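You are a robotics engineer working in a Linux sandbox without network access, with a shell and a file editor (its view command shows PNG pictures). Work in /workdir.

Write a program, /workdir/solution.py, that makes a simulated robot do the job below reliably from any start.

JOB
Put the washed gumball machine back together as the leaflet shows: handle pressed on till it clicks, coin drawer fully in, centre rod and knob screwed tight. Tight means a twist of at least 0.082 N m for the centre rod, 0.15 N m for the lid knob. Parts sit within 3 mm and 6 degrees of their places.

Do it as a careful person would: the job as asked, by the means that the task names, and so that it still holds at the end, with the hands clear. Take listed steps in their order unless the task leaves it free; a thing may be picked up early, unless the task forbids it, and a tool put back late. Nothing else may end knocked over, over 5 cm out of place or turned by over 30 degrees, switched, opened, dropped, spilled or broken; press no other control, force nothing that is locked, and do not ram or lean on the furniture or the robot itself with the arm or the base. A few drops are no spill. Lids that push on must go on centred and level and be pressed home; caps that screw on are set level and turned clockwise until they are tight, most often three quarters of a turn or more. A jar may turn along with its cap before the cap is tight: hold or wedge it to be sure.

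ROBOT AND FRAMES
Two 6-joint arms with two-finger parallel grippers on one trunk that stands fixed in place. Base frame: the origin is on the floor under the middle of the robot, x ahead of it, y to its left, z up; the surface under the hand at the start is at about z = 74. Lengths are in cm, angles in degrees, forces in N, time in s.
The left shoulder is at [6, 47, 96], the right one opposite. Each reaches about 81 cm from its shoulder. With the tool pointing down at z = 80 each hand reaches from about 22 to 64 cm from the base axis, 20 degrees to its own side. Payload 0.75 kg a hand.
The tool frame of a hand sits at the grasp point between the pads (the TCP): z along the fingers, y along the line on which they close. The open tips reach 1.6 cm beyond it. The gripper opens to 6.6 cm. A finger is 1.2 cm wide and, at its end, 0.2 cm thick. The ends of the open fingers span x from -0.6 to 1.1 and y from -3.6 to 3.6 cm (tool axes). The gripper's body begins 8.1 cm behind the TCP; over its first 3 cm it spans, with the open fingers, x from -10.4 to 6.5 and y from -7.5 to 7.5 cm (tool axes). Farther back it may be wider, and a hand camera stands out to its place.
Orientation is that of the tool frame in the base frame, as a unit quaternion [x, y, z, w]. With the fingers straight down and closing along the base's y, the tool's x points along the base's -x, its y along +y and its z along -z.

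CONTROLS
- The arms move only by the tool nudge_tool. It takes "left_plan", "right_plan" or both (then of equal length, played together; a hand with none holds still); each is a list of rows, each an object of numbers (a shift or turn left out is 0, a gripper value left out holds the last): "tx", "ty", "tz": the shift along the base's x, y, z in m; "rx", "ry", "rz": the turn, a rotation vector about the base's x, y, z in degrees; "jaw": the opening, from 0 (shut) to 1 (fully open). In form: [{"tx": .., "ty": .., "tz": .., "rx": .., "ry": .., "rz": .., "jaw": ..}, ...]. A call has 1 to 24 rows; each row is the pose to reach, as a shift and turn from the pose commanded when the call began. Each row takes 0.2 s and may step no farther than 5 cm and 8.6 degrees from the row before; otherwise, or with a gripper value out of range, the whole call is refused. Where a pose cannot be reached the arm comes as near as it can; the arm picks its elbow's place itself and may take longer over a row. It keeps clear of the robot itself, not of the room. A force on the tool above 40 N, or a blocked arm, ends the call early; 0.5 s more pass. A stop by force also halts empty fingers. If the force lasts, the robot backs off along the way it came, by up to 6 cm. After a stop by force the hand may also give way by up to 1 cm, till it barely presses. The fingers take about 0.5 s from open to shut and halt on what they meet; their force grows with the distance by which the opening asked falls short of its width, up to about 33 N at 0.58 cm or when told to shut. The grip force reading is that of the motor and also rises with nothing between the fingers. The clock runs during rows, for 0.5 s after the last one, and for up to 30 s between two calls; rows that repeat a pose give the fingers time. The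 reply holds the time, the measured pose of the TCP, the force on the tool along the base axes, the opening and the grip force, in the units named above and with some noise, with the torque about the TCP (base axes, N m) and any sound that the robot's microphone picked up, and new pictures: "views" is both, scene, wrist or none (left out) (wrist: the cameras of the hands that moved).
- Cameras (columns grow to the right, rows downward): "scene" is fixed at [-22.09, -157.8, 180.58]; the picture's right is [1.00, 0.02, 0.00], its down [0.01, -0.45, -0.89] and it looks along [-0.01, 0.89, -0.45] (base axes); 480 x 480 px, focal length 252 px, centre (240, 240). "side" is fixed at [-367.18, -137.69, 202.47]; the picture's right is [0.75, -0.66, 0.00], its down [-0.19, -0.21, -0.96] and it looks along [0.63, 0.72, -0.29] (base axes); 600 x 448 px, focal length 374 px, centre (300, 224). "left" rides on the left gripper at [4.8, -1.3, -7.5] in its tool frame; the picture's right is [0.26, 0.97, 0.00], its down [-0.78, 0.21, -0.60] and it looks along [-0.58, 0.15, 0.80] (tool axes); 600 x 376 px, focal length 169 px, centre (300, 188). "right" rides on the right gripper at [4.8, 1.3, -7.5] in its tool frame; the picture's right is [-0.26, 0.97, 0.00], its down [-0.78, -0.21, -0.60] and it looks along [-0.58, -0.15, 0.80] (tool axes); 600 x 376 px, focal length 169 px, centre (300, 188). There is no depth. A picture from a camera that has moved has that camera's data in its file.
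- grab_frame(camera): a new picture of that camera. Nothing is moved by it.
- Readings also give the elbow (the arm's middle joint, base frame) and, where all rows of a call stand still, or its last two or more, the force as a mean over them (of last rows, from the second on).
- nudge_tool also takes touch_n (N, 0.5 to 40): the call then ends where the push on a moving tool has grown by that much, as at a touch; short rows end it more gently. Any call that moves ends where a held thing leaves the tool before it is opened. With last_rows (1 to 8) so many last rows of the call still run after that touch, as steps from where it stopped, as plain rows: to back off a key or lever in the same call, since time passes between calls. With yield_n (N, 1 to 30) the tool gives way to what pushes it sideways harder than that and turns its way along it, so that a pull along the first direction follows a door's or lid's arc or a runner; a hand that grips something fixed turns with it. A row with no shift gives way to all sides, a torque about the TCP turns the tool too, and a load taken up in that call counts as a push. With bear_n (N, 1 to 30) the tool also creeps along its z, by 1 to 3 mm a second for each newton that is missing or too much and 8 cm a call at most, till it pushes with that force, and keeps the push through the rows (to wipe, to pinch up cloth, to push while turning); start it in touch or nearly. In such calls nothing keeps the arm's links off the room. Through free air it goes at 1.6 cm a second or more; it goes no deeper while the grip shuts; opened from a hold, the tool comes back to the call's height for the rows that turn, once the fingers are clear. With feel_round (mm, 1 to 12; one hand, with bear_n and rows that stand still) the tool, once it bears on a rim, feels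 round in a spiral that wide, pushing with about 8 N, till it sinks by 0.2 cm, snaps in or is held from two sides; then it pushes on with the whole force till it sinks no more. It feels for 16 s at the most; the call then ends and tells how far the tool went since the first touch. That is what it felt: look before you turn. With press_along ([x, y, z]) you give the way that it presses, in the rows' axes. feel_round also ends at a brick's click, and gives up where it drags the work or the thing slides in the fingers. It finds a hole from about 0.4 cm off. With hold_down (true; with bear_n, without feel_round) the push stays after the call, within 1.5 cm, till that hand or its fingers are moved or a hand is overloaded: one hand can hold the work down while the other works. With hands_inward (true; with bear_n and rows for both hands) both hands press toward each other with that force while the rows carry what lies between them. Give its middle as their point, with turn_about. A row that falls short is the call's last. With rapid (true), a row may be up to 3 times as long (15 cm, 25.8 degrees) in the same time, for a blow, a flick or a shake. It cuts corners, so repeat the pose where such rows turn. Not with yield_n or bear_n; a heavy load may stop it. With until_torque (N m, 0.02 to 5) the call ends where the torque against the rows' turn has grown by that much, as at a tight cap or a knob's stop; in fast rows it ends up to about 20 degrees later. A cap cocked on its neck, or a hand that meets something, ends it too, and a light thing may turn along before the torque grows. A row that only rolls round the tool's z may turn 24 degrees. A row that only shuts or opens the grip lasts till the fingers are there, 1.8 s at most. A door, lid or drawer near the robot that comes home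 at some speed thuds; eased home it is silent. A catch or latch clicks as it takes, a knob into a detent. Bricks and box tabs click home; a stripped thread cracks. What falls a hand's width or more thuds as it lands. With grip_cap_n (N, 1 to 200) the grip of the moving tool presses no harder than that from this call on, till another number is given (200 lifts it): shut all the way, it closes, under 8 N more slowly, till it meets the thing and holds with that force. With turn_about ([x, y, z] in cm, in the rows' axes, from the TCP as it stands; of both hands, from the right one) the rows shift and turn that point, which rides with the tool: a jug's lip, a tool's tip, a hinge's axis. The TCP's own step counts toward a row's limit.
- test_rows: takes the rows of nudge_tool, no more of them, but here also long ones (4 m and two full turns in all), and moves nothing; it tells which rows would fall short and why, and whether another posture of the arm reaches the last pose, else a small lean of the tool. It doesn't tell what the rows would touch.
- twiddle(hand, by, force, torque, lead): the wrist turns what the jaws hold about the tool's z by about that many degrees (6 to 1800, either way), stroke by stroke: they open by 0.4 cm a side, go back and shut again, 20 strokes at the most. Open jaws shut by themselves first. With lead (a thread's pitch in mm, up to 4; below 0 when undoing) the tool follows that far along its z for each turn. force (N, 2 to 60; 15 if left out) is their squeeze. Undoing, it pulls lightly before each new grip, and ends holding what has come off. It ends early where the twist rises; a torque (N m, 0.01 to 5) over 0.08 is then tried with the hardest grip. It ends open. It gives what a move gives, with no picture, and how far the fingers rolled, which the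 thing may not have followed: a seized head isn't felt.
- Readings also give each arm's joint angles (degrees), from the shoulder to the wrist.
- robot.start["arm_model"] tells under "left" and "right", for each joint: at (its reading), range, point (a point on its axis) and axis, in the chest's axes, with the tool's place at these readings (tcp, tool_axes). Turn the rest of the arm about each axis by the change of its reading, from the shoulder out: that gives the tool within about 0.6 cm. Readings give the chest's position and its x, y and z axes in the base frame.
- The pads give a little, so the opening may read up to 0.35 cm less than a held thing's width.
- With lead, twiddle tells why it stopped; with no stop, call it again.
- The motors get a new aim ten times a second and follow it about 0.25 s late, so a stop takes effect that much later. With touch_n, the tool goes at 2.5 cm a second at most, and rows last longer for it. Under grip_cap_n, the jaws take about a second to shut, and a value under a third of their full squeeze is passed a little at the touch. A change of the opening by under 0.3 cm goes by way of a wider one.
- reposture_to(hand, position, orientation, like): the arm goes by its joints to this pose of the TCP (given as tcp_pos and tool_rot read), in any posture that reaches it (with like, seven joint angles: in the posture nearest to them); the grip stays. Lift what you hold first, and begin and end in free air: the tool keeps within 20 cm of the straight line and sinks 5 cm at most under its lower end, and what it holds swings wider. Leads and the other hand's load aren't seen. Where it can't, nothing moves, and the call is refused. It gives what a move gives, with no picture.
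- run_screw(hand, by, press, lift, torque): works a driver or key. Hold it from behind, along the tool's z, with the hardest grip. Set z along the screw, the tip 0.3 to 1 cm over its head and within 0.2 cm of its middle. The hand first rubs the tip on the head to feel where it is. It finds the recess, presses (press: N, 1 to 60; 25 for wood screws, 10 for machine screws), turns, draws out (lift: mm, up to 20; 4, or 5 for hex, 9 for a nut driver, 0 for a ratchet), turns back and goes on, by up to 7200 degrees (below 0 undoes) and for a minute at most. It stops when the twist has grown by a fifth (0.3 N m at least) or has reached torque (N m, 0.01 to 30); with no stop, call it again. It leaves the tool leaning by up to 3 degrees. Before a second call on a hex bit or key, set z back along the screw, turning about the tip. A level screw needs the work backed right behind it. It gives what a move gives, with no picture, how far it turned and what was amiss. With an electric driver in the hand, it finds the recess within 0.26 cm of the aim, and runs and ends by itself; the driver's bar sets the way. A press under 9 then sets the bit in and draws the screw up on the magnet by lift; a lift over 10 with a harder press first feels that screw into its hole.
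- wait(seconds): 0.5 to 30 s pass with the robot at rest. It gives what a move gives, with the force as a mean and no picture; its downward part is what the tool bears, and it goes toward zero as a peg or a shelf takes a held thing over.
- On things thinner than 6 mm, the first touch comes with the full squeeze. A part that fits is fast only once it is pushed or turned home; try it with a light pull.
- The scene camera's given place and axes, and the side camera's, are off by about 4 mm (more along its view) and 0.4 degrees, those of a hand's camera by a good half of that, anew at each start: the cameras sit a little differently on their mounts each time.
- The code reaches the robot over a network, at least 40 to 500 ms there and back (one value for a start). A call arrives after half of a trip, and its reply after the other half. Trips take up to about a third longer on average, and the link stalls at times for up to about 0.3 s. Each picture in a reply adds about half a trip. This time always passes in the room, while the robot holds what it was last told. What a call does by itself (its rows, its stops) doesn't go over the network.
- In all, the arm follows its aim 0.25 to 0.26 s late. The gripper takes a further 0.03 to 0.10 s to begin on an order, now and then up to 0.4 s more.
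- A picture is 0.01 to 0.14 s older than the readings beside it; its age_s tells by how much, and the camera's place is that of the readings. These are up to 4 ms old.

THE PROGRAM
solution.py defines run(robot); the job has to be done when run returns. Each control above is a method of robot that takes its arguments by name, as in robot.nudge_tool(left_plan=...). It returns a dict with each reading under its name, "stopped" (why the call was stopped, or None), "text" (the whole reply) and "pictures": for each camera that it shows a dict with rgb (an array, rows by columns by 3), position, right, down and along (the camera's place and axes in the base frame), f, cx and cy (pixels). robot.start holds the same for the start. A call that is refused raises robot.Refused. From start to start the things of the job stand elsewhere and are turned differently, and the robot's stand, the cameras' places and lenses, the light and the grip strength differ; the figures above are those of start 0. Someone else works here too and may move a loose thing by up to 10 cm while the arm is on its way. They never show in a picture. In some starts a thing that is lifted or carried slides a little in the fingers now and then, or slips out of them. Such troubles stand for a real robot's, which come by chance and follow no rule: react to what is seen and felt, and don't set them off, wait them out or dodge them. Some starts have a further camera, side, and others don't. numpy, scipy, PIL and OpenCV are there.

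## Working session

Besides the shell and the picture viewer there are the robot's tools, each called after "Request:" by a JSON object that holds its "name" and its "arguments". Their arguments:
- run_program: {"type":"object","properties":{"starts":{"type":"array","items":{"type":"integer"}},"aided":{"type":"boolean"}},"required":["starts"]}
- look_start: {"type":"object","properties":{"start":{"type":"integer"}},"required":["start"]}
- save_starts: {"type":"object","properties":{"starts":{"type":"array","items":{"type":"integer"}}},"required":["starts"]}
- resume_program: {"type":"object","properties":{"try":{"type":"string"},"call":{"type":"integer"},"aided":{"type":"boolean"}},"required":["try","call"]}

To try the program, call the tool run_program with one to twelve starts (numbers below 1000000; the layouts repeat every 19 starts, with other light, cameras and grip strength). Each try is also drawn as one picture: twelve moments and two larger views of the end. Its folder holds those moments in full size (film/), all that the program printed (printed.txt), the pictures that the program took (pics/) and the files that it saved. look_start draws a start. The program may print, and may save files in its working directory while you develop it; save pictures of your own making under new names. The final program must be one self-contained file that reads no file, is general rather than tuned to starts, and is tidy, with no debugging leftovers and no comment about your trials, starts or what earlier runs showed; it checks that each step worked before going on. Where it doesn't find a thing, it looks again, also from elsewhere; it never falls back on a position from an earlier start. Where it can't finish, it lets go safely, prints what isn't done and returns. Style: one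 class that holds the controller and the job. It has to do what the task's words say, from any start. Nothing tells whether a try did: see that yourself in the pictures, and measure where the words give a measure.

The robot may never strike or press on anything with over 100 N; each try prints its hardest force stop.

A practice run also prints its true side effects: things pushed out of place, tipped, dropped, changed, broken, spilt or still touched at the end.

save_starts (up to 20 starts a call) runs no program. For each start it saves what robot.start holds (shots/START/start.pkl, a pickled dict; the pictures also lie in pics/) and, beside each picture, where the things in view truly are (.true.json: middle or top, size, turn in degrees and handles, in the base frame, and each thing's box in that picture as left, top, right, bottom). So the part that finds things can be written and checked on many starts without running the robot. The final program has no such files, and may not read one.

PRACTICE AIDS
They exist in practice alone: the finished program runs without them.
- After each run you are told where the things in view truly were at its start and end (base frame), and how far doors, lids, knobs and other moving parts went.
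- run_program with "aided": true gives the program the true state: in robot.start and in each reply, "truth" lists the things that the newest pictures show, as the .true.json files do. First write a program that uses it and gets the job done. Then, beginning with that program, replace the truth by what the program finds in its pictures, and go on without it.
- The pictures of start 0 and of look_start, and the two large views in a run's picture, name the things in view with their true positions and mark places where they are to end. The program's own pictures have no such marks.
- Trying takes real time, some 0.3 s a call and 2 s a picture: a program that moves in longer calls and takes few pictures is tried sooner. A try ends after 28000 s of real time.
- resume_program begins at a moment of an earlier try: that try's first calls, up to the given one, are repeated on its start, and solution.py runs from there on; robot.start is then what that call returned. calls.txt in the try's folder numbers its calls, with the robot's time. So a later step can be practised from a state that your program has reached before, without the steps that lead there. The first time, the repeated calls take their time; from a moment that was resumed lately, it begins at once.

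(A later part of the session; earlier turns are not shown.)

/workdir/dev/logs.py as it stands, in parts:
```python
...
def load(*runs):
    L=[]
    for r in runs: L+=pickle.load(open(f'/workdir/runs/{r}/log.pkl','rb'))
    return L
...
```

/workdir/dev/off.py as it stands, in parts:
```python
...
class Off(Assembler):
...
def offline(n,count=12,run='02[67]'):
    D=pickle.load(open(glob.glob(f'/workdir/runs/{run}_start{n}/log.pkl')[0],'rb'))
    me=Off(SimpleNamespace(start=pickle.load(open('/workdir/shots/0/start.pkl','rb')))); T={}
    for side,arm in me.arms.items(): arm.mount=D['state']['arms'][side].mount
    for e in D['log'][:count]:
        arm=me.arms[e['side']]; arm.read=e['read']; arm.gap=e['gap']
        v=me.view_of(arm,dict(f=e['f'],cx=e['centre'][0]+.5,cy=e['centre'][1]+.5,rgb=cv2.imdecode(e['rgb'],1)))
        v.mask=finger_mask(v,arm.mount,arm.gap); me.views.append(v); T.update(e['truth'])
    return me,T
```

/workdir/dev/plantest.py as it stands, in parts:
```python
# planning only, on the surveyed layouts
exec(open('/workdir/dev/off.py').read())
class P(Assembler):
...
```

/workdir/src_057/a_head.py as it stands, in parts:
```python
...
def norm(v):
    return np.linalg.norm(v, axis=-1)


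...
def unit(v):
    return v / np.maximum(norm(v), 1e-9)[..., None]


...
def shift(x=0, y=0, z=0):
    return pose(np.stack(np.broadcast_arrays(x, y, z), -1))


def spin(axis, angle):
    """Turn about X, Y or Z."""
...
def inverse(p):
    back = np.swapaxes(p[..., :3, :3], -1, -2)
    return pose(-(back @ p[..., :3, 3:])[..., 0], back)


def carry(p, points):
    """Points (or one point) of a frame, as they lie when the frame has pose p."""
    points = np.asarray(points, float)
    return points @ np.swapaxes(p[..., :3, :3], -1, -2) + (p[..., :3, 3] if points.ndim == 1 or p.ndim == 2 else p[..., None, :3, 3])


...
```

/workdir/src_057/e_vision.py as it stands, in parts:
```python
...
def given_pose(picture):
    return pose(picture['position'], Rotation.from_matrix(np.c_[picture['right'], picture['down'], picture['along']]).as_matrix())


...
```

Request:
{"name": "run_program", "arguments": {"starts": [143,144,145,146,147,148,149,150,151,152,153,154]}}

```text
start 143: the program ran to its end; ended at 1424 s after 731 calls; force stops 0; side effects: none; picture: runs/057_start143/film.png
truly, at the start (base frame, cm): gumball machine body middle [39.9, -12.9, 78.5], turned -1.0 degrees; coin drawer middle [57.6, -1.3, 75.3], turned 68.0 degrees; gumball chute middle [40.8, 26.2, 75.7], turned 79.0 degrees; coin plate middle [37.2, -30.7, 74.8], turned 47.0 degrees; dispensing wheel middle [30.4, 15.1, 75.0], turned 22.0 degrees; baffle plate middle [52.7, -32.5, 74.7], turned -36.0 degrees; globe ring middle [64.5, 38.9, 74.8], turned 112.0 degrees; gumball globe middle [54.1, 20.5, 79.0], turned -44.0 degrees; globe lid middle [37.2, 40.0, 75.1], turned -18.0 degrees; turning handle middle [26.8, 5.2, 75.2], turned -157.0 degrees; centre rod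 middle [53.1, -20.1, 81.9], turned -81.0 degrees; lid knob middle [48.3, -1.9, 74.9], turned -130.0 degrees; rod rest middle [53.1, -20.1, 75.5], turned -81.0 degrees
truly, at the end (base frame, cm): gumball machine body middle [30.8, -7.7, 78.5], turned 48.0 degrees; coin drawer middle [33.1, -4.5, 75.9], turned 48.0 degrees; gumball chute middle [35.7, -12.1, 76.3], turned 48.0 degrees; coin plate middle [35.2, -11.8, 80.4], turned 48.0 degrees; dispensing wheel middle [30.4, -7.5, 81.2], turned 168.0 degrees; baffle plate middle [30.4, -7.5, 82.9], turned 48.0 degrees; globe ring middle [30.4, -7.5, 83.4], turned 59.0 degrees; gumball globe middle [30.4, -7.5, 88.3], turned -36.0 degrees; globe lid middle [30.4, -7.5, 93.7], turned 33.0 degrees; turning handle middle [36.0, -12.5, 79.5], turned 48.0 degrees; centre rod middle [30.5, -7.5, 88.6], turned 15.0 degrees; lid knob middle [30.5, -7.5, 95.8], turned 28.0 degrees
Setback: the lid knob is not where it was.

start 144: the program ran to its end; ended at 1824 s after 828 calls; force stops 0; side effects: none; picture: runs/057_start144/film.png
truly, at the start (base frame, cm): gumball machine body middle [43.6, -10.3, 78.5], turned -146.0 degrees; coin drawer middle [64.4, -5.8, 75.3], turned 158.0 degrees; gumball chute middle [31.4, 8.8, 75.7], turned 72.0 degrees; coin plate middle [36.2, -30.3, 74.8], turned -11.0 degrees; dispensing wheel middle [48.2, 22.3, 75.0], turned 91.0 degrees; baffle plate middle [51.6, -32.0, 74.7], turned -150.0 degrees; globe ring middle [67.8, 43.6, 74.8], turned 154.0 degrees; gumball globe middle [63.6, 10.2, 79.0], turned 24.0 degrees; globe lid middle [37.2, 39.4, 75.1], turned 166.0 degrees; turning handle middle [37.8, 3.9, 75.2], turned -99.0 degrees; centre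 rod middle [58.0, -19.2, 81.9], turned -85.0 degrees; lid knob middle [70.0, -23.9, 74.9], turned -84.0 degrees
truly, at the end (base frame, cm): gumball machine body middle [33.2, -4.3, 78.5], turned 156.0 degrees; coin plate middle [35.6, 1.2, 80.4], turned 156.0 degrees; dispensing wheel middle [33.1, -4.7, 81.2], turned 156.0 degrees; baffle plate middle [33.0, -4.7, 82.9], turned -24.0 degrees; globe ring middle [33.0, -4.6, 83.4], turned 87.0 degrees; gumball globe middle [33.0, -4.6, 88.3], turned -22.0 degrees; globe lid middle [33.0, -4.7, 93.7], turned -137.0 degrees; turning handle middle [36.0, 2.1, 79.5], turned -24.0 degrees; centre rod middle [33.0, -4.7, 88.6], turned 87.0 degrees; lid knob middle [33.0, -4.7, 95.8], turned -35.0 degrees

start 145: the program ran to its end; ended at 1315 s after 651 calls; force stops 0; side effects: none; picture: runs/057_start145/film.png
truly, at the start (base frame, cm): gumball machine body middle [63.7, -18.8, 78.5], turned 71.0 degrees; coin drawer middle [49.2, -54.8, 75.3], turned -15.0 degrees; gumball chute middle [45.8, -45.3, 75.7], turned 13.0 degrees; coin plate middle [45.2, -33.4, 74.8], turned 133.0 degrees; dispensing wheel middle [36.1, -1.0, 75.0], turned -7.0 degrees; baffle plate middle [64.5, -59.2, 74.7], turned 138.0 degrees; globe ring middle [58.7, 23.5, 74.8], turned -169.0 degrees; gumball globe middle [57.3, 4.5, 79.0], turned 20.0 degrees; globe lid middle [34.7, 16.3, 75.1], turned 161.0 degrees; turning handle middle [38.5, -34.3, 75.2], turned -61.0 degrees; centre rod middle [59.3, -34.2, 81.9], turned -69.0 degrees; lid knob middle [31.8, -55.4, 74.9], turned -153.0 degrees
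truly, at the end (base frame, cm): gumball machine body middle [38.0, -13.7, 78.5], turned 18.0 degrees; coin drawer middle [41.6, -12.0, 75.9], turned 18.0 degrees; gumball chute middle [40.0, -20.0, 76.3], turned 17.0 degrees; coin plate middle [39.8, -19.4, 80.4], turned 18.0 degrees; dispensing wheel middle [37.9, -13.3, 81.2], turned 17.0 degrees; baffle plate middle [37.8, -13.3, 82.9], turned -163.0 degrees; globe ring middle [37.8, -13.3, 83.4], turned 128.0 degrees; gumball globe middle [37.9, -13.3, 88.3], turned 62.0 degrees; globe lid middle [37.9, -13.2, 93.7], turned -142.0 degrees; turning handle middle [40.1, -20.4, 79.5], turned 18.0 degrees; centre rod middle [37.8, -13.3, 88.6], turned 126.0 degrees; lid knob middle [37.8, -13.3, 95.8], turned -13.0 degrees; folded teal t-shirt middle [42.1, 44.0, 77.1], turned -89.0 degrees; folded teal t-shirt middle [42.0, 43.2, 75.0], turned -91.0 degrees

start 146: the program ran to its end; ended at 1414 s after 732 calls; force stops 0; side effects: none; picture: runs/057_start146/film.png
truly, at the start (base frame, cm): gumball machine body middle [46.5, -11.4, 78.5], turned -42.0 degrees; coin drawer middle [62.2, -24.6, 75.3], turned 6.0 degrees; gumball chute middle [66.1, -8.8, 75.7], turned -124.0 degrees; coin plate middle [37.8, -25.4, 74.8], turned 96.0 degrees; dispensing wheel middle [42.1, 6.1, 75.0], turned 112.0 degrees; baffle plate middle [73.5, -50.7, 74.7], turned 134.0 degrees; globe ring middle [63.8, 19.6, 74.8], turned 156.0 degrees; gumball globe middle [63.0, 3.0, 79.0], turned -90.0 degrees; globe lid middle [47.8, 23.6, 75.1], turned 36.0 degrees; turning handle middle [38.9, -46.3, 75.2], turned 29.0 degrees; centre rod middle [53.7, -40.7, 81.9], turned -88.0 degrees; lid knob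 middle [63.6, -33.8, 74.9], turned 118.0 degrees; rod rest middle [53.7, -40.7, 75.5], turned -88.0 degrees
truly, at the end (base frame, cm): gumball machine body middle [39.4, -9.3, 78.5], turned -115.0 degrees; coin drawer middle [38.1, -13.0, 75.9], turned -116.0 degrees; gumball chute middle [33.4, -6.5, 76.3], turned -115.0 degrees; coin plate middle [33.9, -6.8, 80.4], turned -115.0 degrees; dispensing wheel middle [39.7, -9.6, 81.2], turned 125.0 degrees; baffle plate middle [39.7, -9.5, 82.9], turned 65.0 degrees; globe ring middle [39.7, -9.4, 83.4], turned 120.0 degrees; gumball globe middle [39.8, -9.4, 88.3], turned -127.0 degrees; globe lid middle [39.8, -9.5, 93.7], turned -114.0 degrees; turning handle middle [33.0, -6.4, 79.5], turned 65.0 degrees; centre rod middle [39.7, -9.5, 88.6], turned -24.0 degrees; lid knob middle [39.7, -9.5, 95.8], turned 158.0 degrees; folded teal t-shirt middle [47.1, 49.0, 77.1], turned -89.0 degrees; folded teal t-shirt middle [47.0, 48.2, 75.0], turned -91.0 degrees
Setback: the lid is not where it was.

start 147: the program ran to its end; ended at 1730 s after 785 calls; force stops 0; side effects: none; picture: runs/057_start147/film.png
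truly, at the start (base frame, cm): gumball machine body middle [42.5, -9.7, 78.5], turned 106.0 degrees; coin drawer middle [58.6, -7.6, 75.3], turned 9.0 degrees; gumball chute middle [32.0, 11.4, 75.7], turned -22.0 degrees; coin plate middle [50.3, -26.5, 74.8], turned -160.0 degrees; dispensing wheel middle [50.0, 19.3, 75.0], turned 120.0 degrees; baffle plate middle [37.5, -33.3, 74.7], turned -61.0 degrees; globe ring middle [68.6, 44.0, 74.8], turned -102.0 degrees; gumball globe middle [68.1, 16.6, 79.0], turned -152.0 degrees; globe lid middle [41.6, 39.9, 75.1], turned -49.0 degrees; turning handle middle [55.6, -18.2, 75.2], turned -178.0 degrees; centre rod middle [64.8, -18.2, 81.9], turned -89.0 degrees; lid knob middle [30.8, -13.9, 74.9], turned -38.0 degrees; rod rest middle [64.8, -18.2, 75.5], turned -89.0 degrees
truly, at the end (base frame, cm): gumball machine body middle [34.5, -4.6, 78.5], turned 57.0 degrees; coin drawer middle [36.3, -1.2, 75.9], turned 57.0 degrees; gumball chute middle [40.1, -8.2, 76.3], turned 57.0 degrees; coin plate middle [39.6, -7.8, 80.4], turned 57.0 degrees; dispensing wheel middle [34.2, -4.4, 81.2], turned 177.0 degrees; baffle plate middle [34.2, -4.4, 82.9], turned -123.0 degrees; globe ring middle [34.1, -4.4, 83.4], turned -166.0 degrees; gumball globe middle [34.1, -4.4, 88.3], turned 175.0 degrees; globe lid middle [34.1, -4.4, 93.7], turned 5.0 degrees; turning handle middle [40.4, -8.4, 79.5], turned 57.0 degrees; centre rod middle [34.2, -4.4, 88.6], turned 151.0 degrees; lid knob middle [34.2, -4.4, 95.8], turned 150.0 degrees
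Setback: the chute slipped out of the fingers.
Setback: the globe slipped out of the fingers.

start 148: the program ran to its end; ended at 1753 s after 786 calls; force stops 0; side effects: none; picture: runs/057_start148/film.png
truly, at the start (base frame, cm): gumball machine body middle [52.9, -18.4, 78.5], turned -155.0 degrees; coin drawer middle [30.1, -13.0, 75.3], turned -170.0 degrees; gumball chute middle [32.3, -2.3, 75.7], turned -51.0 degrees; coin plate middle [38.7, -31.1, 74.8], turned 74.0 degrees; dispensing wheel middle [44.1, 16.6, 75.0], turned -127.0 degrees; baffle plate middle [53.5, -45.5, 74.7], turned -38.0 degrees; globe ring middle [60.3, 18.7, 74.8], turned -107.0 degrees; gumball globe middle [51.4, -1.0, 79.0], turned 96.0 degrees; globe lid middle [33.5, 30.7, 75.1], turned -164.0 degrees; turning handle middle [32.2, -25.5, 75.2], turned 93.0 degrees; centre rod middle [56.2, -31.0, 81.9], turned -88.0 degrees; lid knob middle [34.5, -20.6, 74.9], turned -96.0 degrees; rod rest middle [56.2, -31.0, 75.5], turned -88.0 degrees
truly, at the end (base frame, cm): gumball machine body middle [31.6, -7.8, 78.5], turned -134.0 degrees; dispensing wheel middle [32.0, -8.0, 81.2], turned 105.0 degrees; baffle plate middle [31.9, -8.1, 82.9], turned 46.0 degrees; globe ring middle [31.9, -8.0, 83.4], turned -164.0 degrees; gumball globe middle [31.9, -8.0, 88.3], turned 139.0 degrees; globe lid middle [31.9, -8.0, 93.7], turned -103.0 degrees; centre rod middle [31.9, -8.1, 88.6], turned 12.0 degrees; lid knob middle [31.9, -8.1, 95.8], turned -94.0 degrees; folded teal t-shirt middle [37.1, 54.0, 77.1], turned -89.0 degrees; folded teal t-shirt middle [37.0, 53.2, 75.0], turned -91.0 degrees
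Setback: the coin plate slipped out of the fingers.
Setback: the globe is not where it was.

start 149: the program ran to its end; ended at 1691 s after 759 calls; force stops 0; side effects: none; picture: runs/057_start149/film.png
truly, at the start (base frame, cm): gumball machine body middle [33.0, 9.8, 78.5], turned -84.0 degrees; coin drawer middle [30.4, -12.0, 75.3], turned 14.0 degrees; gumball chute middle [39.8, -2.9, 75.7], turned -123.0 degrees; coin plate middle [43.8, -17.2, 74.8], turned 163.0 degrees; dispensing wheel middle [49.7, 10.9, 75.0], turned -177.0 degrees; baffle plate middle [48.9, -38.3, 74.7], turned -88.0 degrees; globe ring middle [51.0, 40.5, 74.8], turned -109.0 degrees; gumball globe middle [64.4, 9.8, 79.0], turned -171.0 degrees; globe lid middle [49.8, 26.4, 75.1], turned 174.0 degrees; turning handle middle [39.0, -10.5, 75.2], turned 52.0 degrees; centre rod middle [43.3, -25.8, 81.9], turned -95.0 degrees; lid knob middle [35.8, -33.3, 74.9], turned 73.0 degrees; rod rest middle [43.3, -25.8, 75.5], turned -95.0 degrees
truly, at the end (base frame, cm): gumball machine body middle [33.9, 5.1, 78.5], turned -87.0 degrees; coin drawer middle [34.5, 1.3, 75.9], turned -87.0 degrees; gumball chute middle [27.3, 4.8, 76.3], turned -87.0 degrees; coin plate middle [27.9, 4.8, 80.4], turned -87.0 degrees; dispensing wheel middle [34.3, 5.1, 81.2], turned 154.0 degrees; baffle plate middle [34.3, 5.1, 82.9], turned -87.0 degrees; globe ring middle [34.3, 5.1, 83.4], turned -174.0 degrees; gumball globe middle [34.3, 5.0, 88.3], turned -155.0 degrees; globe lid middle [34.4, 5.1, 93.7], turned 132.0 degrees; turning handle middle [26.9, 4.7, 79.5], turned -87.0 degrees; centre rod middle [34.3, 5.2, 88.6], turned 168.0 degrees; lid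 knob middle [34.3, 5.2, 95.8], turned 62.0 degrees; folded teal t-shirt middle [37.1, 64.0, 77.1], turned -89.0 degrees
Setback: the body is not where it was.

start 150: the program ran to its end; ended at 1686 s after 808 calls; force stops 2, the hardest at 40 N; side effects: none; picture: runs/057_start150/film.png
truly, at the start (base frame, cm): gumball machine body middle [67.2, -11.7, 78.5], turned 47.0 degrees; coin drawer middle [61.9, -47.7, 75.3], turned 180.0 degrees; gumball chute middle [52.5, -19.6, 75.7], turned 118.0 degrees; coin plate middle [34.4, -26.5, 74.8], turned -156.0 degrees; dispensing wheel middle [46.8, 5.7, 75.0], turned 75.0 degrees; baffle plate middle [48.0, -34.2, 74.7], turned 24.0 degrees; globe ring middle [54.1, 28.2, 74.8], turned 111.0 degrees; gumball globe middle [61.9, 8.9, 79.0], turned -103.0 degrees; globe lid middle [35.8, 22.0, 75.1], turned -46.0 degrees; turning handle middle [45.9, -18.3, 75.2], turned 36.0 degrees; centre rod middle [61.2, -35.0, 81.9], turned -72.0 degrees; lid knob middle [32.9, -4.6, 74.9], turned 26.0 degrees; rod rest middle [61.2, -35.0, 75.5], turned -72.0 degrees
truly, at the end (base frame, cm): gumball machine body middle [42.1, -10.7, 78.5], turned -4.0 degrees; gumball chute middle [41.6, -17.3, 76.3], turned -4.0 degrees; coin plate middle [41.6, -16.6, 80.4], turned -4.0 degrees; dispensing wheel middle [42.1, -10.2, 81.2], turned 116.0 degrees; baffle plate middle [42.1, -10.2, 82.9], turned -5.0 degrees; globe ring middle [42.1, -10.2, 83.4], turned 25.0 degrees; gumball globe middle [42.1, -10.2, 88.3], turned -144.0 degrees; globe lid middle [42.1, -10.2, 93.7], turned -171.0 degrees; turning handle middle [41.6, -17.7, 79.5], turned -4.0 degrees; centre rod middle [42.1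, -10.3, 88.6], turned 111.0 degrees; lid knob middle [42.1, -10.3, 95.8], turned -39.0 degrees; folded teal t-shirt middle [42.1, 54.0, 77.1], turned -89.0 degrees; folded teal t-shirt middle [42.0, 53.2, 75.0], turned -91.0 degrees
Setback: the body is not where it was.
Setback: the coin plate slipped out of the fingers.
Setback: no free way for the right arm.

start 151: the program ran to its end; ended at 1416 s after 726 calls; force stops 0; side effects: none; picture: runs/057_start151/film.png
truly, at the start (base frame, cm): gumball machine body middle [63.0, -9.7, 78.5], turned 97.0 degrees; coin drawer middle [49.4, -14.4, 75.3], turned -62.0 degrees; gumball chute middle [65.8, 35.5, 75.7], turned 163.0 degrees; coin plate middle [40.8, -18.8, 74.8], turned -93.0 degrees; dispensing wheel middle [39.3, 12.2, 75.0], turned -115.0 degrees; baffle plate middle [61.5, -40.8, 74.7], turned -27.0 degrees; globe ring middle [50.6, 37.8, 74.8], turned -37.0 degrees; gumball globe middle [60.3, 12.3, 79.0], turned -17.0 degrees; globe lid middle [34.3, 32.3, 75.1], turned -179.0 degrees; turning handle middle [37.0, -36.6, 75.2], turned 102.0 degrees; centre rod middle [52.8, -26.8, 81.9], turned -114.0 degrees; lid knob middle [47.1, 0.6, 74.9], turned 131.0 degrees; rod rest middle [52.8, -26.8, 75.5], turned -114.0 degrees
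truly, at the end (base frame, cm): gumball machine body middle [33.6, -7.5, 78.5], turned 41.0 degrees; coin drawer middle [36.3, -4.6, 75.9], turned 41.0 degrees; gumball chute middle [37.9, -12.5, 76.3], turned 41.0 degrees; coin plate middle [37.5, -12.1, 80.4], turned 41.0 degrees; dispensing wheel middle [33.3, -7.2, 81.2], turned -79.0 degrees; baffle plate middle [33.3, -7.1, 82.9], turned 40.0 degrees; globe ring middle [33.3, -7.2, 83.4], turned -136.0 degrees; gumball globe middle [33.3, -7.1, 88.3], turned -56.0 degrees; globe lid middle [33.3, -7.1, 93.7], turned 47.0 degrees; turning handle middle [38.2, -12.9, 79.5], turned -139.0 degrees; centre rod middle [33.3, -7.2, 88.6], turned 65.0 degrees; lid knob middle [33.3, -7.2, 95.8], turned 7.0 degrees

start 152: the program ran to its end; ended at 1601 s after 824 calls; force stops 0; side effects: none; picture: runs/057_start152/film.png
truly, at the start (base frame, cm): gumball machine body middle [43.9, -4.8, 78.5], turned -8.0 degrees; coin drawer middle [36.2, -29.2, 75.3], turned -167.0 degrees; gumball chute middle [62.3, 0.1, 75.7], turned 102.0 degrees; coin plate middle [45.8, -16.7, 74.8], turned -74.0 degrees; dispensing wheel middle [36.5, 14.1, 75.0], turned -152.0 degrees; baffle plate middle [61.0, -30.3, 74.7], turned 98.0 degrees; globe ring middle [58.9, 29.9, 74.8], turned 136.0 degrees; gumball globe middle [55.9, 14.1, 79.0], turned 1.0 degrees; globe lid middle [37.7, 40.3, 75.1], turned 162.0 degrees; turning handle middle [62.7, -18.0, 75.2], turned 129.0 degrees; centre rod middle [47.3, -26.9, 81.9], turned -68.0 degrees; lid knob middle [53.7, -7.2, 74.9], turned 40.0 degrees; rod rest middle [47.3, -26.9, 75.5], turned -68.0 degrees
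truly, at the end (base frame, cm): gumball machine body middle [33.2, -10.7, 78.5], turned 68.0 degrees; coin drawer middle [34.4, -6.9, 75.9], turned 68.0 degrees; gumball chute middle [39.4, -13.2, 76.3], turned 68.0 degrees; coin plate middle [38.8, -12.9, 80.4], turned 68.0 degrees; dispensing wheel middle [32.9, -10.5, 81.2], turned 68.0 degrees; baffle plate middle [32.9, -10.4, 82.9], turned -112.0 degrees; globe ring middle [32.8, -10.6, 83.4], turned 146.0 degrees; gumball globe middle [32.8, -10.5, 88.3], turned -157.0 degrees; globe lid middle [32.8, -10.5, 93.7], turned -126.0 degrees; turning handle middle [39.8, -13.3, 79.5], turned 68.0 degrees; centre rod middle [32.9, -10.5, 88.6], turned 5.0 degrees; lid knob middle [32.9, -10.5, 95.8], turned -29.0 degrees; folded teal t-shirt middle [42.1, 64.0, 77.1], turned -89.0 degrees
Setback: the lid knob is not where it was.

start 153: the program ran to its end; ended at 1765 s after 720 calls; force stops 0; side effects: none; picture: runs/057_start153/film.png
truly, at the start (base frame, cm): gumball machine body middle [40.5, 5.6, 78.5], turned -139.0 degrees; coin drawer middle [43.8, -11.2, 75.3], turned -169.0 degrees; gumball chute middle [55.4, 6.7, 75.7], turned 26.0 degrees; coin plate middle [29.6, -19.0, 74.8], turned 173.0 degrees; dispensing wheel middle [30.7, 28.6, 75.0], turned 9.0 degrees; baffle plate middle [52.1, -28.1, 74.7], turned 128.0 degrees; globe ring middle [59.6, 44.6, 74.8], turned -105.0 degrees; gumball globe middle [60.3, 19.7, 79.0], turned -74.0 degrees; globe lid middle [44.7, 28.4, 75.1], turned -75.0 degrees; turning handle middle [36.1, -14.9, 75.2], turned 62.0 degrees; centre rod middle [62.7, -7.6, 81.9], turned -98.0 degrees; lid knob middle [35.2, -34.6, 74.9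], turned 117.0 degrees; rod rest middle [62.7, -7.6, 75.5], turned -98.0 degrees
truly, at the end (base frame, cm): gumball machine body middle [34.3, -3.5, 78.5], turned 25.0 degrees; gumball chute middle [37.1, -9.4, 76.3], turned 25.0 degrees; coin plate middle [36.9, -8.9, 80.4], turned 25.0 degrees; dispensing wheel middle [34.1, -3.1, 81.2], turned 146.0 degrees; baffle plate middle [34.1, -3.1, 82.9], turned 25.0 degrees; globe ring middle [34.1, -3.1, 83.4], turned 179.0 degrees; gumball globe middle [34.1, -3.1, 88.3], turned -117.0 degrees; globe lid middle [34.1, -3.0, 93.7], turned 8.0 degrees; turning handle middle [37.3, -9.8, 79.5], turned -155.0 degrees; centre rod middle [34.1, -3.1, 88.6], turned -22.0 degrees; lid knob middle [34.1, -3.1, 95.8], turned -64.0 degrees
Setback: the centre rod does not stand on its thread.

start 154: the program ran to its end; ended at 1634 s after 770 calls; force stops 0; side effects: none; picture: runs/057_start154/film.png
truly, at the start (base frame, cm): gumball machine body middle [52.5, -7.6, 78.5], turned 176.0 degrees; coin drawer middle [34.8, -23.4, 75.3], turned -155.0 degrees; gumball chute middle [42.8, 4.5, 75.7], turned 168.0 degrees; coin plate middle [51.6, -34.2, 74.8], turned -101.0 degrees; dispensing wheel middle [38.4, 18.4, 75.0], turned -48.0 degrees; baffle plate middle [65.7, -37.3, 74.7], turned -76.0 degrees; globe ring middle [70.0, 36.7, 74.8], turned -175.0 degrees; gumball globe middle [57.0, 18.2, 79.0], turned 69.0 degrees; globe lid middle [47.9, 40.5, 75.1], turned 68.0 degrees; turning handle middle [44.8, 9.3, 75.2], turned -10.0 degrees; centre rod middle [53.4, -20.3, 81.9], turned -102.0 degrees; lid knob middle [37.5, -5.5, 74.9], turned -42.0 degrees; rod rest middle [53.4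, -20.3, 75.5], turned -102.0 degrees
truly, at the end (base frame, cm): gumball machine body middle [34.8, -7.7, 78.5], turned 152.0 degrees; coin plate middle [37.6, -2.5, 80.4], turned 152.0 degrees; dispensing wheel middle [34.6, -8.1, 81.2], turned 32.0 degrees; baffle plate middle [34.6, -8.1, 82.9], turned -29.0 degrees; globe ring middle [34.5, -8.1, 83.4], turned 139.0 degrees; gumball globe middle [34.6, -8.2, 88.3], turned 57.0 degrees; globe lid middle [34.6, -8.2, 93.7], turned 106.0 degrees; turning handle middle [38.1, -1.5, 79.5], turned 152.0 degrees; centre rod middle [34.6, -8.1, 88.6], turned 60.0 degrees; lid knob middle [34.6, -8.1, 95.8], turned -33.0 degrees; folded teal t-shirt middle [42.1, 64.0, 77.1], turned -89.0 degrees
Setback: the globe ring is not where it was.
```

```bash
cd /workdir; export OMP_NUM_THREADS=1; cat > /tmp/chk.py <<'E'
exec(open('/workdir/dev/off.py').read())
import json
me=Off(SimpleNamespace(start=pickle.load(open('/workdir/shots/0/start.pkl','rb'))))
D=pickle.load(open('runs/052_start90/log.pkl','rb'))
for s,a in me.arms.items(): a.mount=D['state']['arms'][s].mount
ims=[]
for n,(x,y,yaw),names in ((144,(33.2,-4.3,156),['drawer','chute']),(148,(31.6,-7.8,-134),['drawer','chute']),(150,(42.1,-10.7,-4),['drawer']),(153,(34.3,-3.5,25),['drawer']),(154,(34.8,-7.7,152),['drawer','chute'])):
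  body=shift(x,y,74)@spin(Z,yaw)@shift(0,.4)
  fs=sorted(glob.glob(f'runs/057_start{n}/pics/*t.json'),key=lambda f:int(f.split('/')[-1].split('_')[0]))
  for name in names:
    way=body[:3,:3]@(X if name=='drawer' else -Y); P=body[:3,3]+way*6.5+Z*2.5; c=[]
    for f in fs[-65:]:
        p=json.load(open(f)); cam=given_pose(p); v=carry(inverse(cam),P); uv=v[:2]/v[2]*p['f']+(300,188)
        side=f.split('_')[-1][:-5]
        face=unit(cam[:3,3]-P)@way
        if v[2]>0 and 25<uv[0]<575 and 15<uv[1]<(150 if 130<uv[0]<480 else 260) and face>0.1: c.append((face**.5/norm(v),f,uv))
    c.sort(key=lambda t:-t[0])
    for _,f,uv in c[:2]:
        im=cv2.copyMakeBorder(cv2.imread(f[:-4]+'png'),70,70,70,70,0); u,v=uv.astype(int)
        im=cv2.resize(im[v:v+140,u:u+140],(420,420),interpolation=cv2.INTER_CUBIC)
        cv2.putText(im,f'{n} {name} {f.split("/")[-1][:-5]}',(5,22),0,0.7,(255,0,255),2); ims.append(im)
    print(n,name,len(c),fs[-1])
ims+=[ims[0]*0]*(-len(ims)%4)
cv2.imwrite('/tmp/chk.png',np.vstack([np.hstack(ims[i:i+4]) for i in range(0,len(ims),4)]))
E
python /tmp/chk.py
```

```text
144 drawer 0 runs/057_start144/pics/885_right.json
144 chute 0 runs/057_start144/pics/885_right.json
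148 drawer 0 runs/057_start148/pics/845_right.json
148 chute 0 runs/057_start148/pics/845_right.json
150 drawer 0 runs/057_start150/pics/864_right.json
153 drawer 0 runs/057_start153/pics/779_right.json
154 drawer 0 runs/057_start154/pics/824_right.json
154 chute 3 runs/057_start154/pics/824_right.json
```

View /tmp/chk.png

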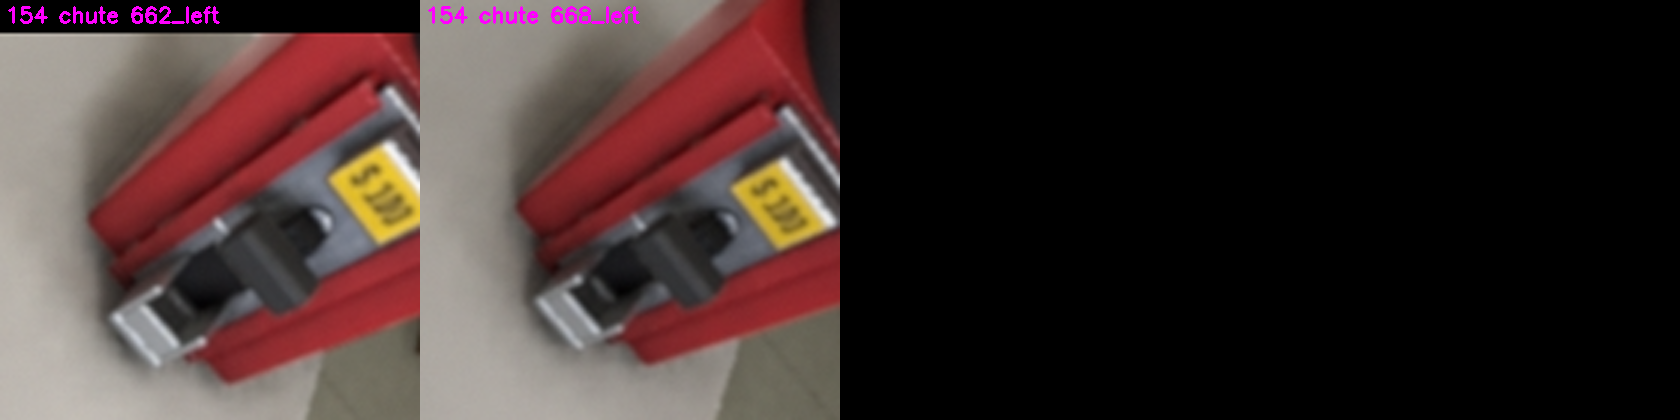

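```bash
cd /workdir; export OMP_NUM_THREADS=1; cat > /tmp/chk2.py <<'E'
exec(open('/workdir/dev/off.py').read())
import json
me=Off(SimpleNamespace(start=pickle.load(open('/workdir/shots/0/start.pkl','rb'))))
D=pickle.load(open('runs/052_start90/log.pkl','rb'))
for s,a in me.arms.items(): a.mount=D['state']['arms'][s].mount
ims=[]
for n,(x,y,yaw),names in ((144,(33.2,-4.3,156),['drawer','chute']),(148,(31.6,-7.8,-134),['drawer','chute']),(150,(42.1,-10.7,-4),['drawer']),(153,(34.3,-3.5,25),['drawer']),(154,(34.8,-7.7,152),['drawer'])):
  body=shift(x,y,74)@spin(Z,yaw+8)@shift(0,.4)
  fs=sorted(glob.glob(f'runs/057_start{n}/pics/*t.json'),key=lambda f:int(f.split('/')[-1].split('_')[0]))
  for name in names:
    way=body[:3,:3]@(X if name=='drawer' else -Y); P=body[:3,3]+way*7.3+Z*2.2; c=[]
    for f in fs[-82:]:
        p=json.load(open(f)); cam=given_pose(p); v=carry(inverse(cam),P); uv=v[:2]/v[2]*p['f']+(300,188)
        face=unit(cam[:3,3]-P)@way
        if v[2]>0 and 5<uv[0]<595 and 3<uv[1]<370 and face>-0.22:
            im=cv2.imread(f[:-4]+'png').astype(int); u,w=uv.astype(int); s=im[max(w-25,0):w+25,max(u-25,0):u+25]
            red=((s[...,2]>1.7*s[...,1])&(s[...,2]>50)).mean(); dark=(s.max(2)<80).mean()
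            if red>0.05 and dark<0.5: c.append(((face+.4)*(1-dark)/norm(v)*min(1,uv[1]/30),f,uv))
    c.sort(key=lambda t:-t[0])
    for _,f,uv in c[:2]:
        im=cv2.copyMakeBorder(cv2.imread(f[:-4]+'png'),60,60,60,60,0); u,v=uv.astype(int)
        im=cv2.resize(im[v:v+120,u:u+120],(400,400),interpolation=cv2.INTER_CUBIC)
        cv2.putText(im,f'{n} {name} {f.split("/")[-1][:-5]}',(5,22),0,0.7,(255,0,255),2); ims.append(im)
    print(n,name,len(c))
ims+=[ims[0]*0]*(-len(ims)%4)
cv2.imwrite('/tmp/chk.png',np.vstack([np.hstack(ims[i:i+4]) for i in range(0,len(ims),4)]))
E
python /tmp/chk2.py
```

```text
144 drawer 3
144 chute 14
148 drawer 0
148 chute 7
150 drawer 7
153 drawer 22
154 drawer 5
```

View /tmp/chk.png

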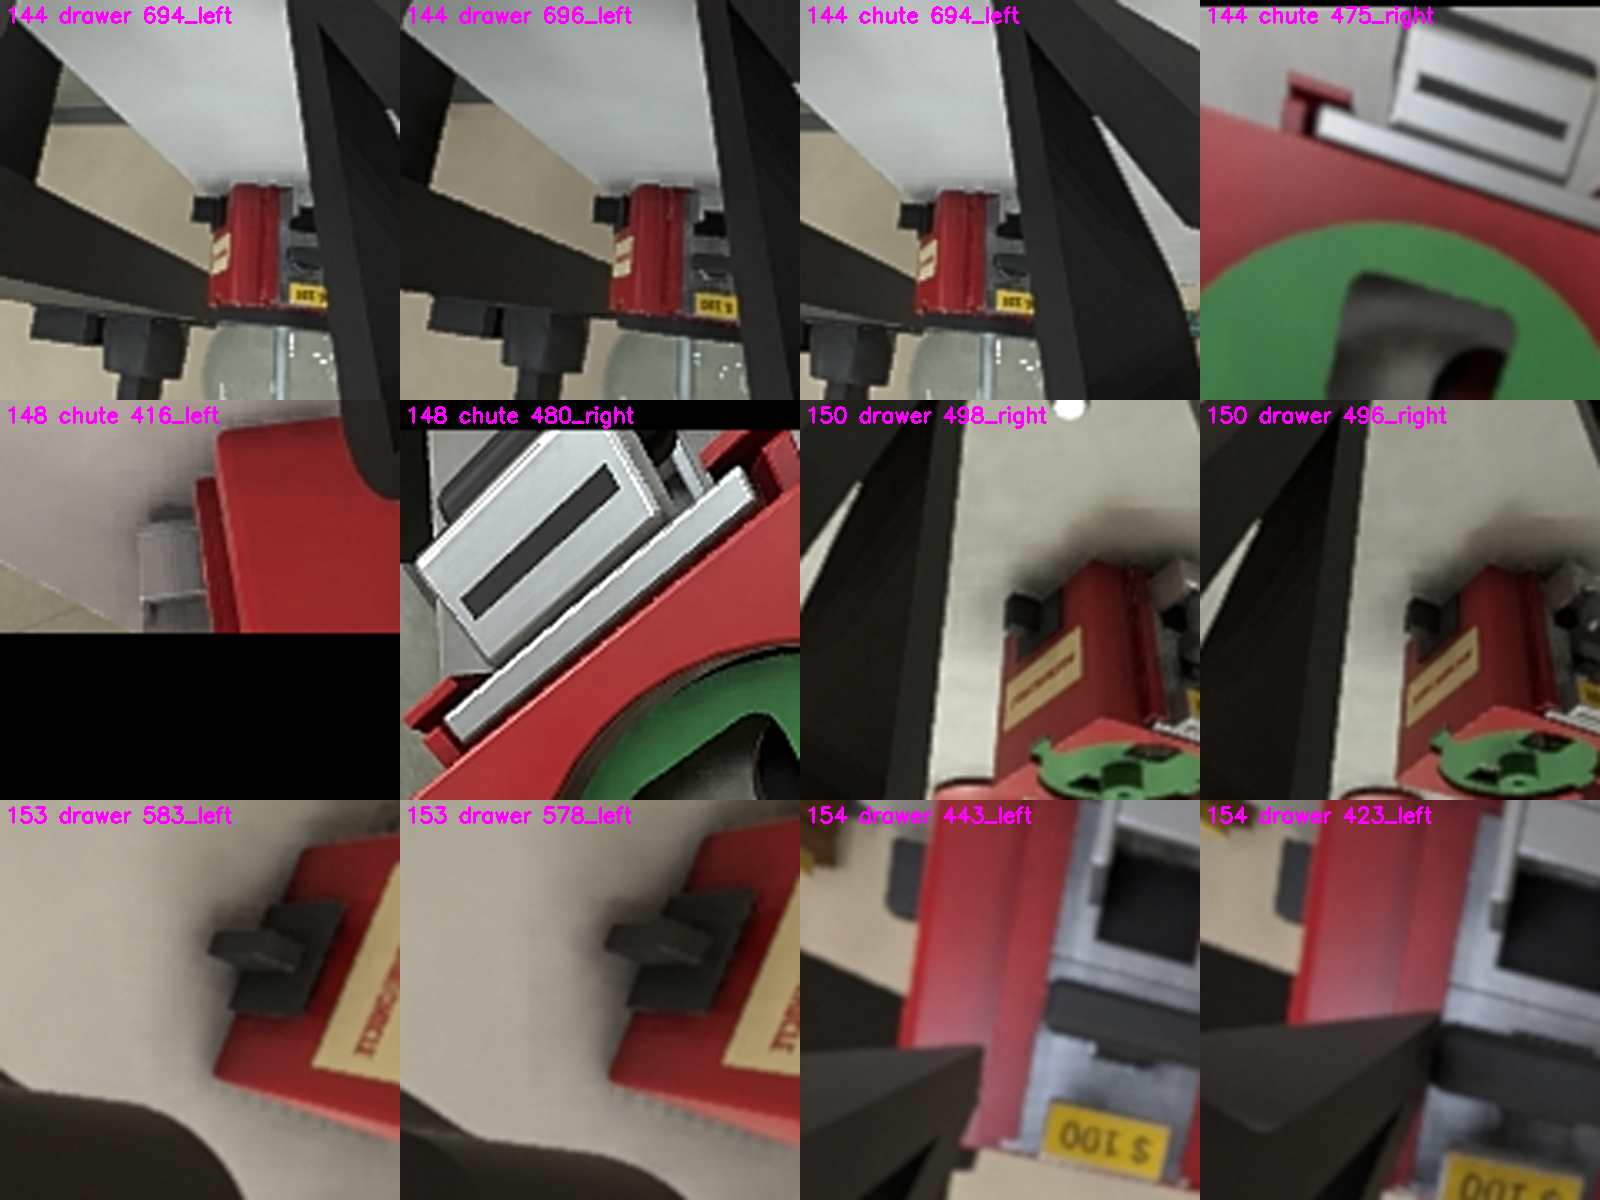

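```bash
cd /workdir && cmp solution.py final_057.py && echo same && python -c "import ast;ast.parse(open('solution.py').read());print('ok')" && wc -l solution.py && grep -nE "open\(|pickle|imwrite|np\.load|truth|\.save\(" solution.py | head
```

```text
same
ok
2588 solution.py
```

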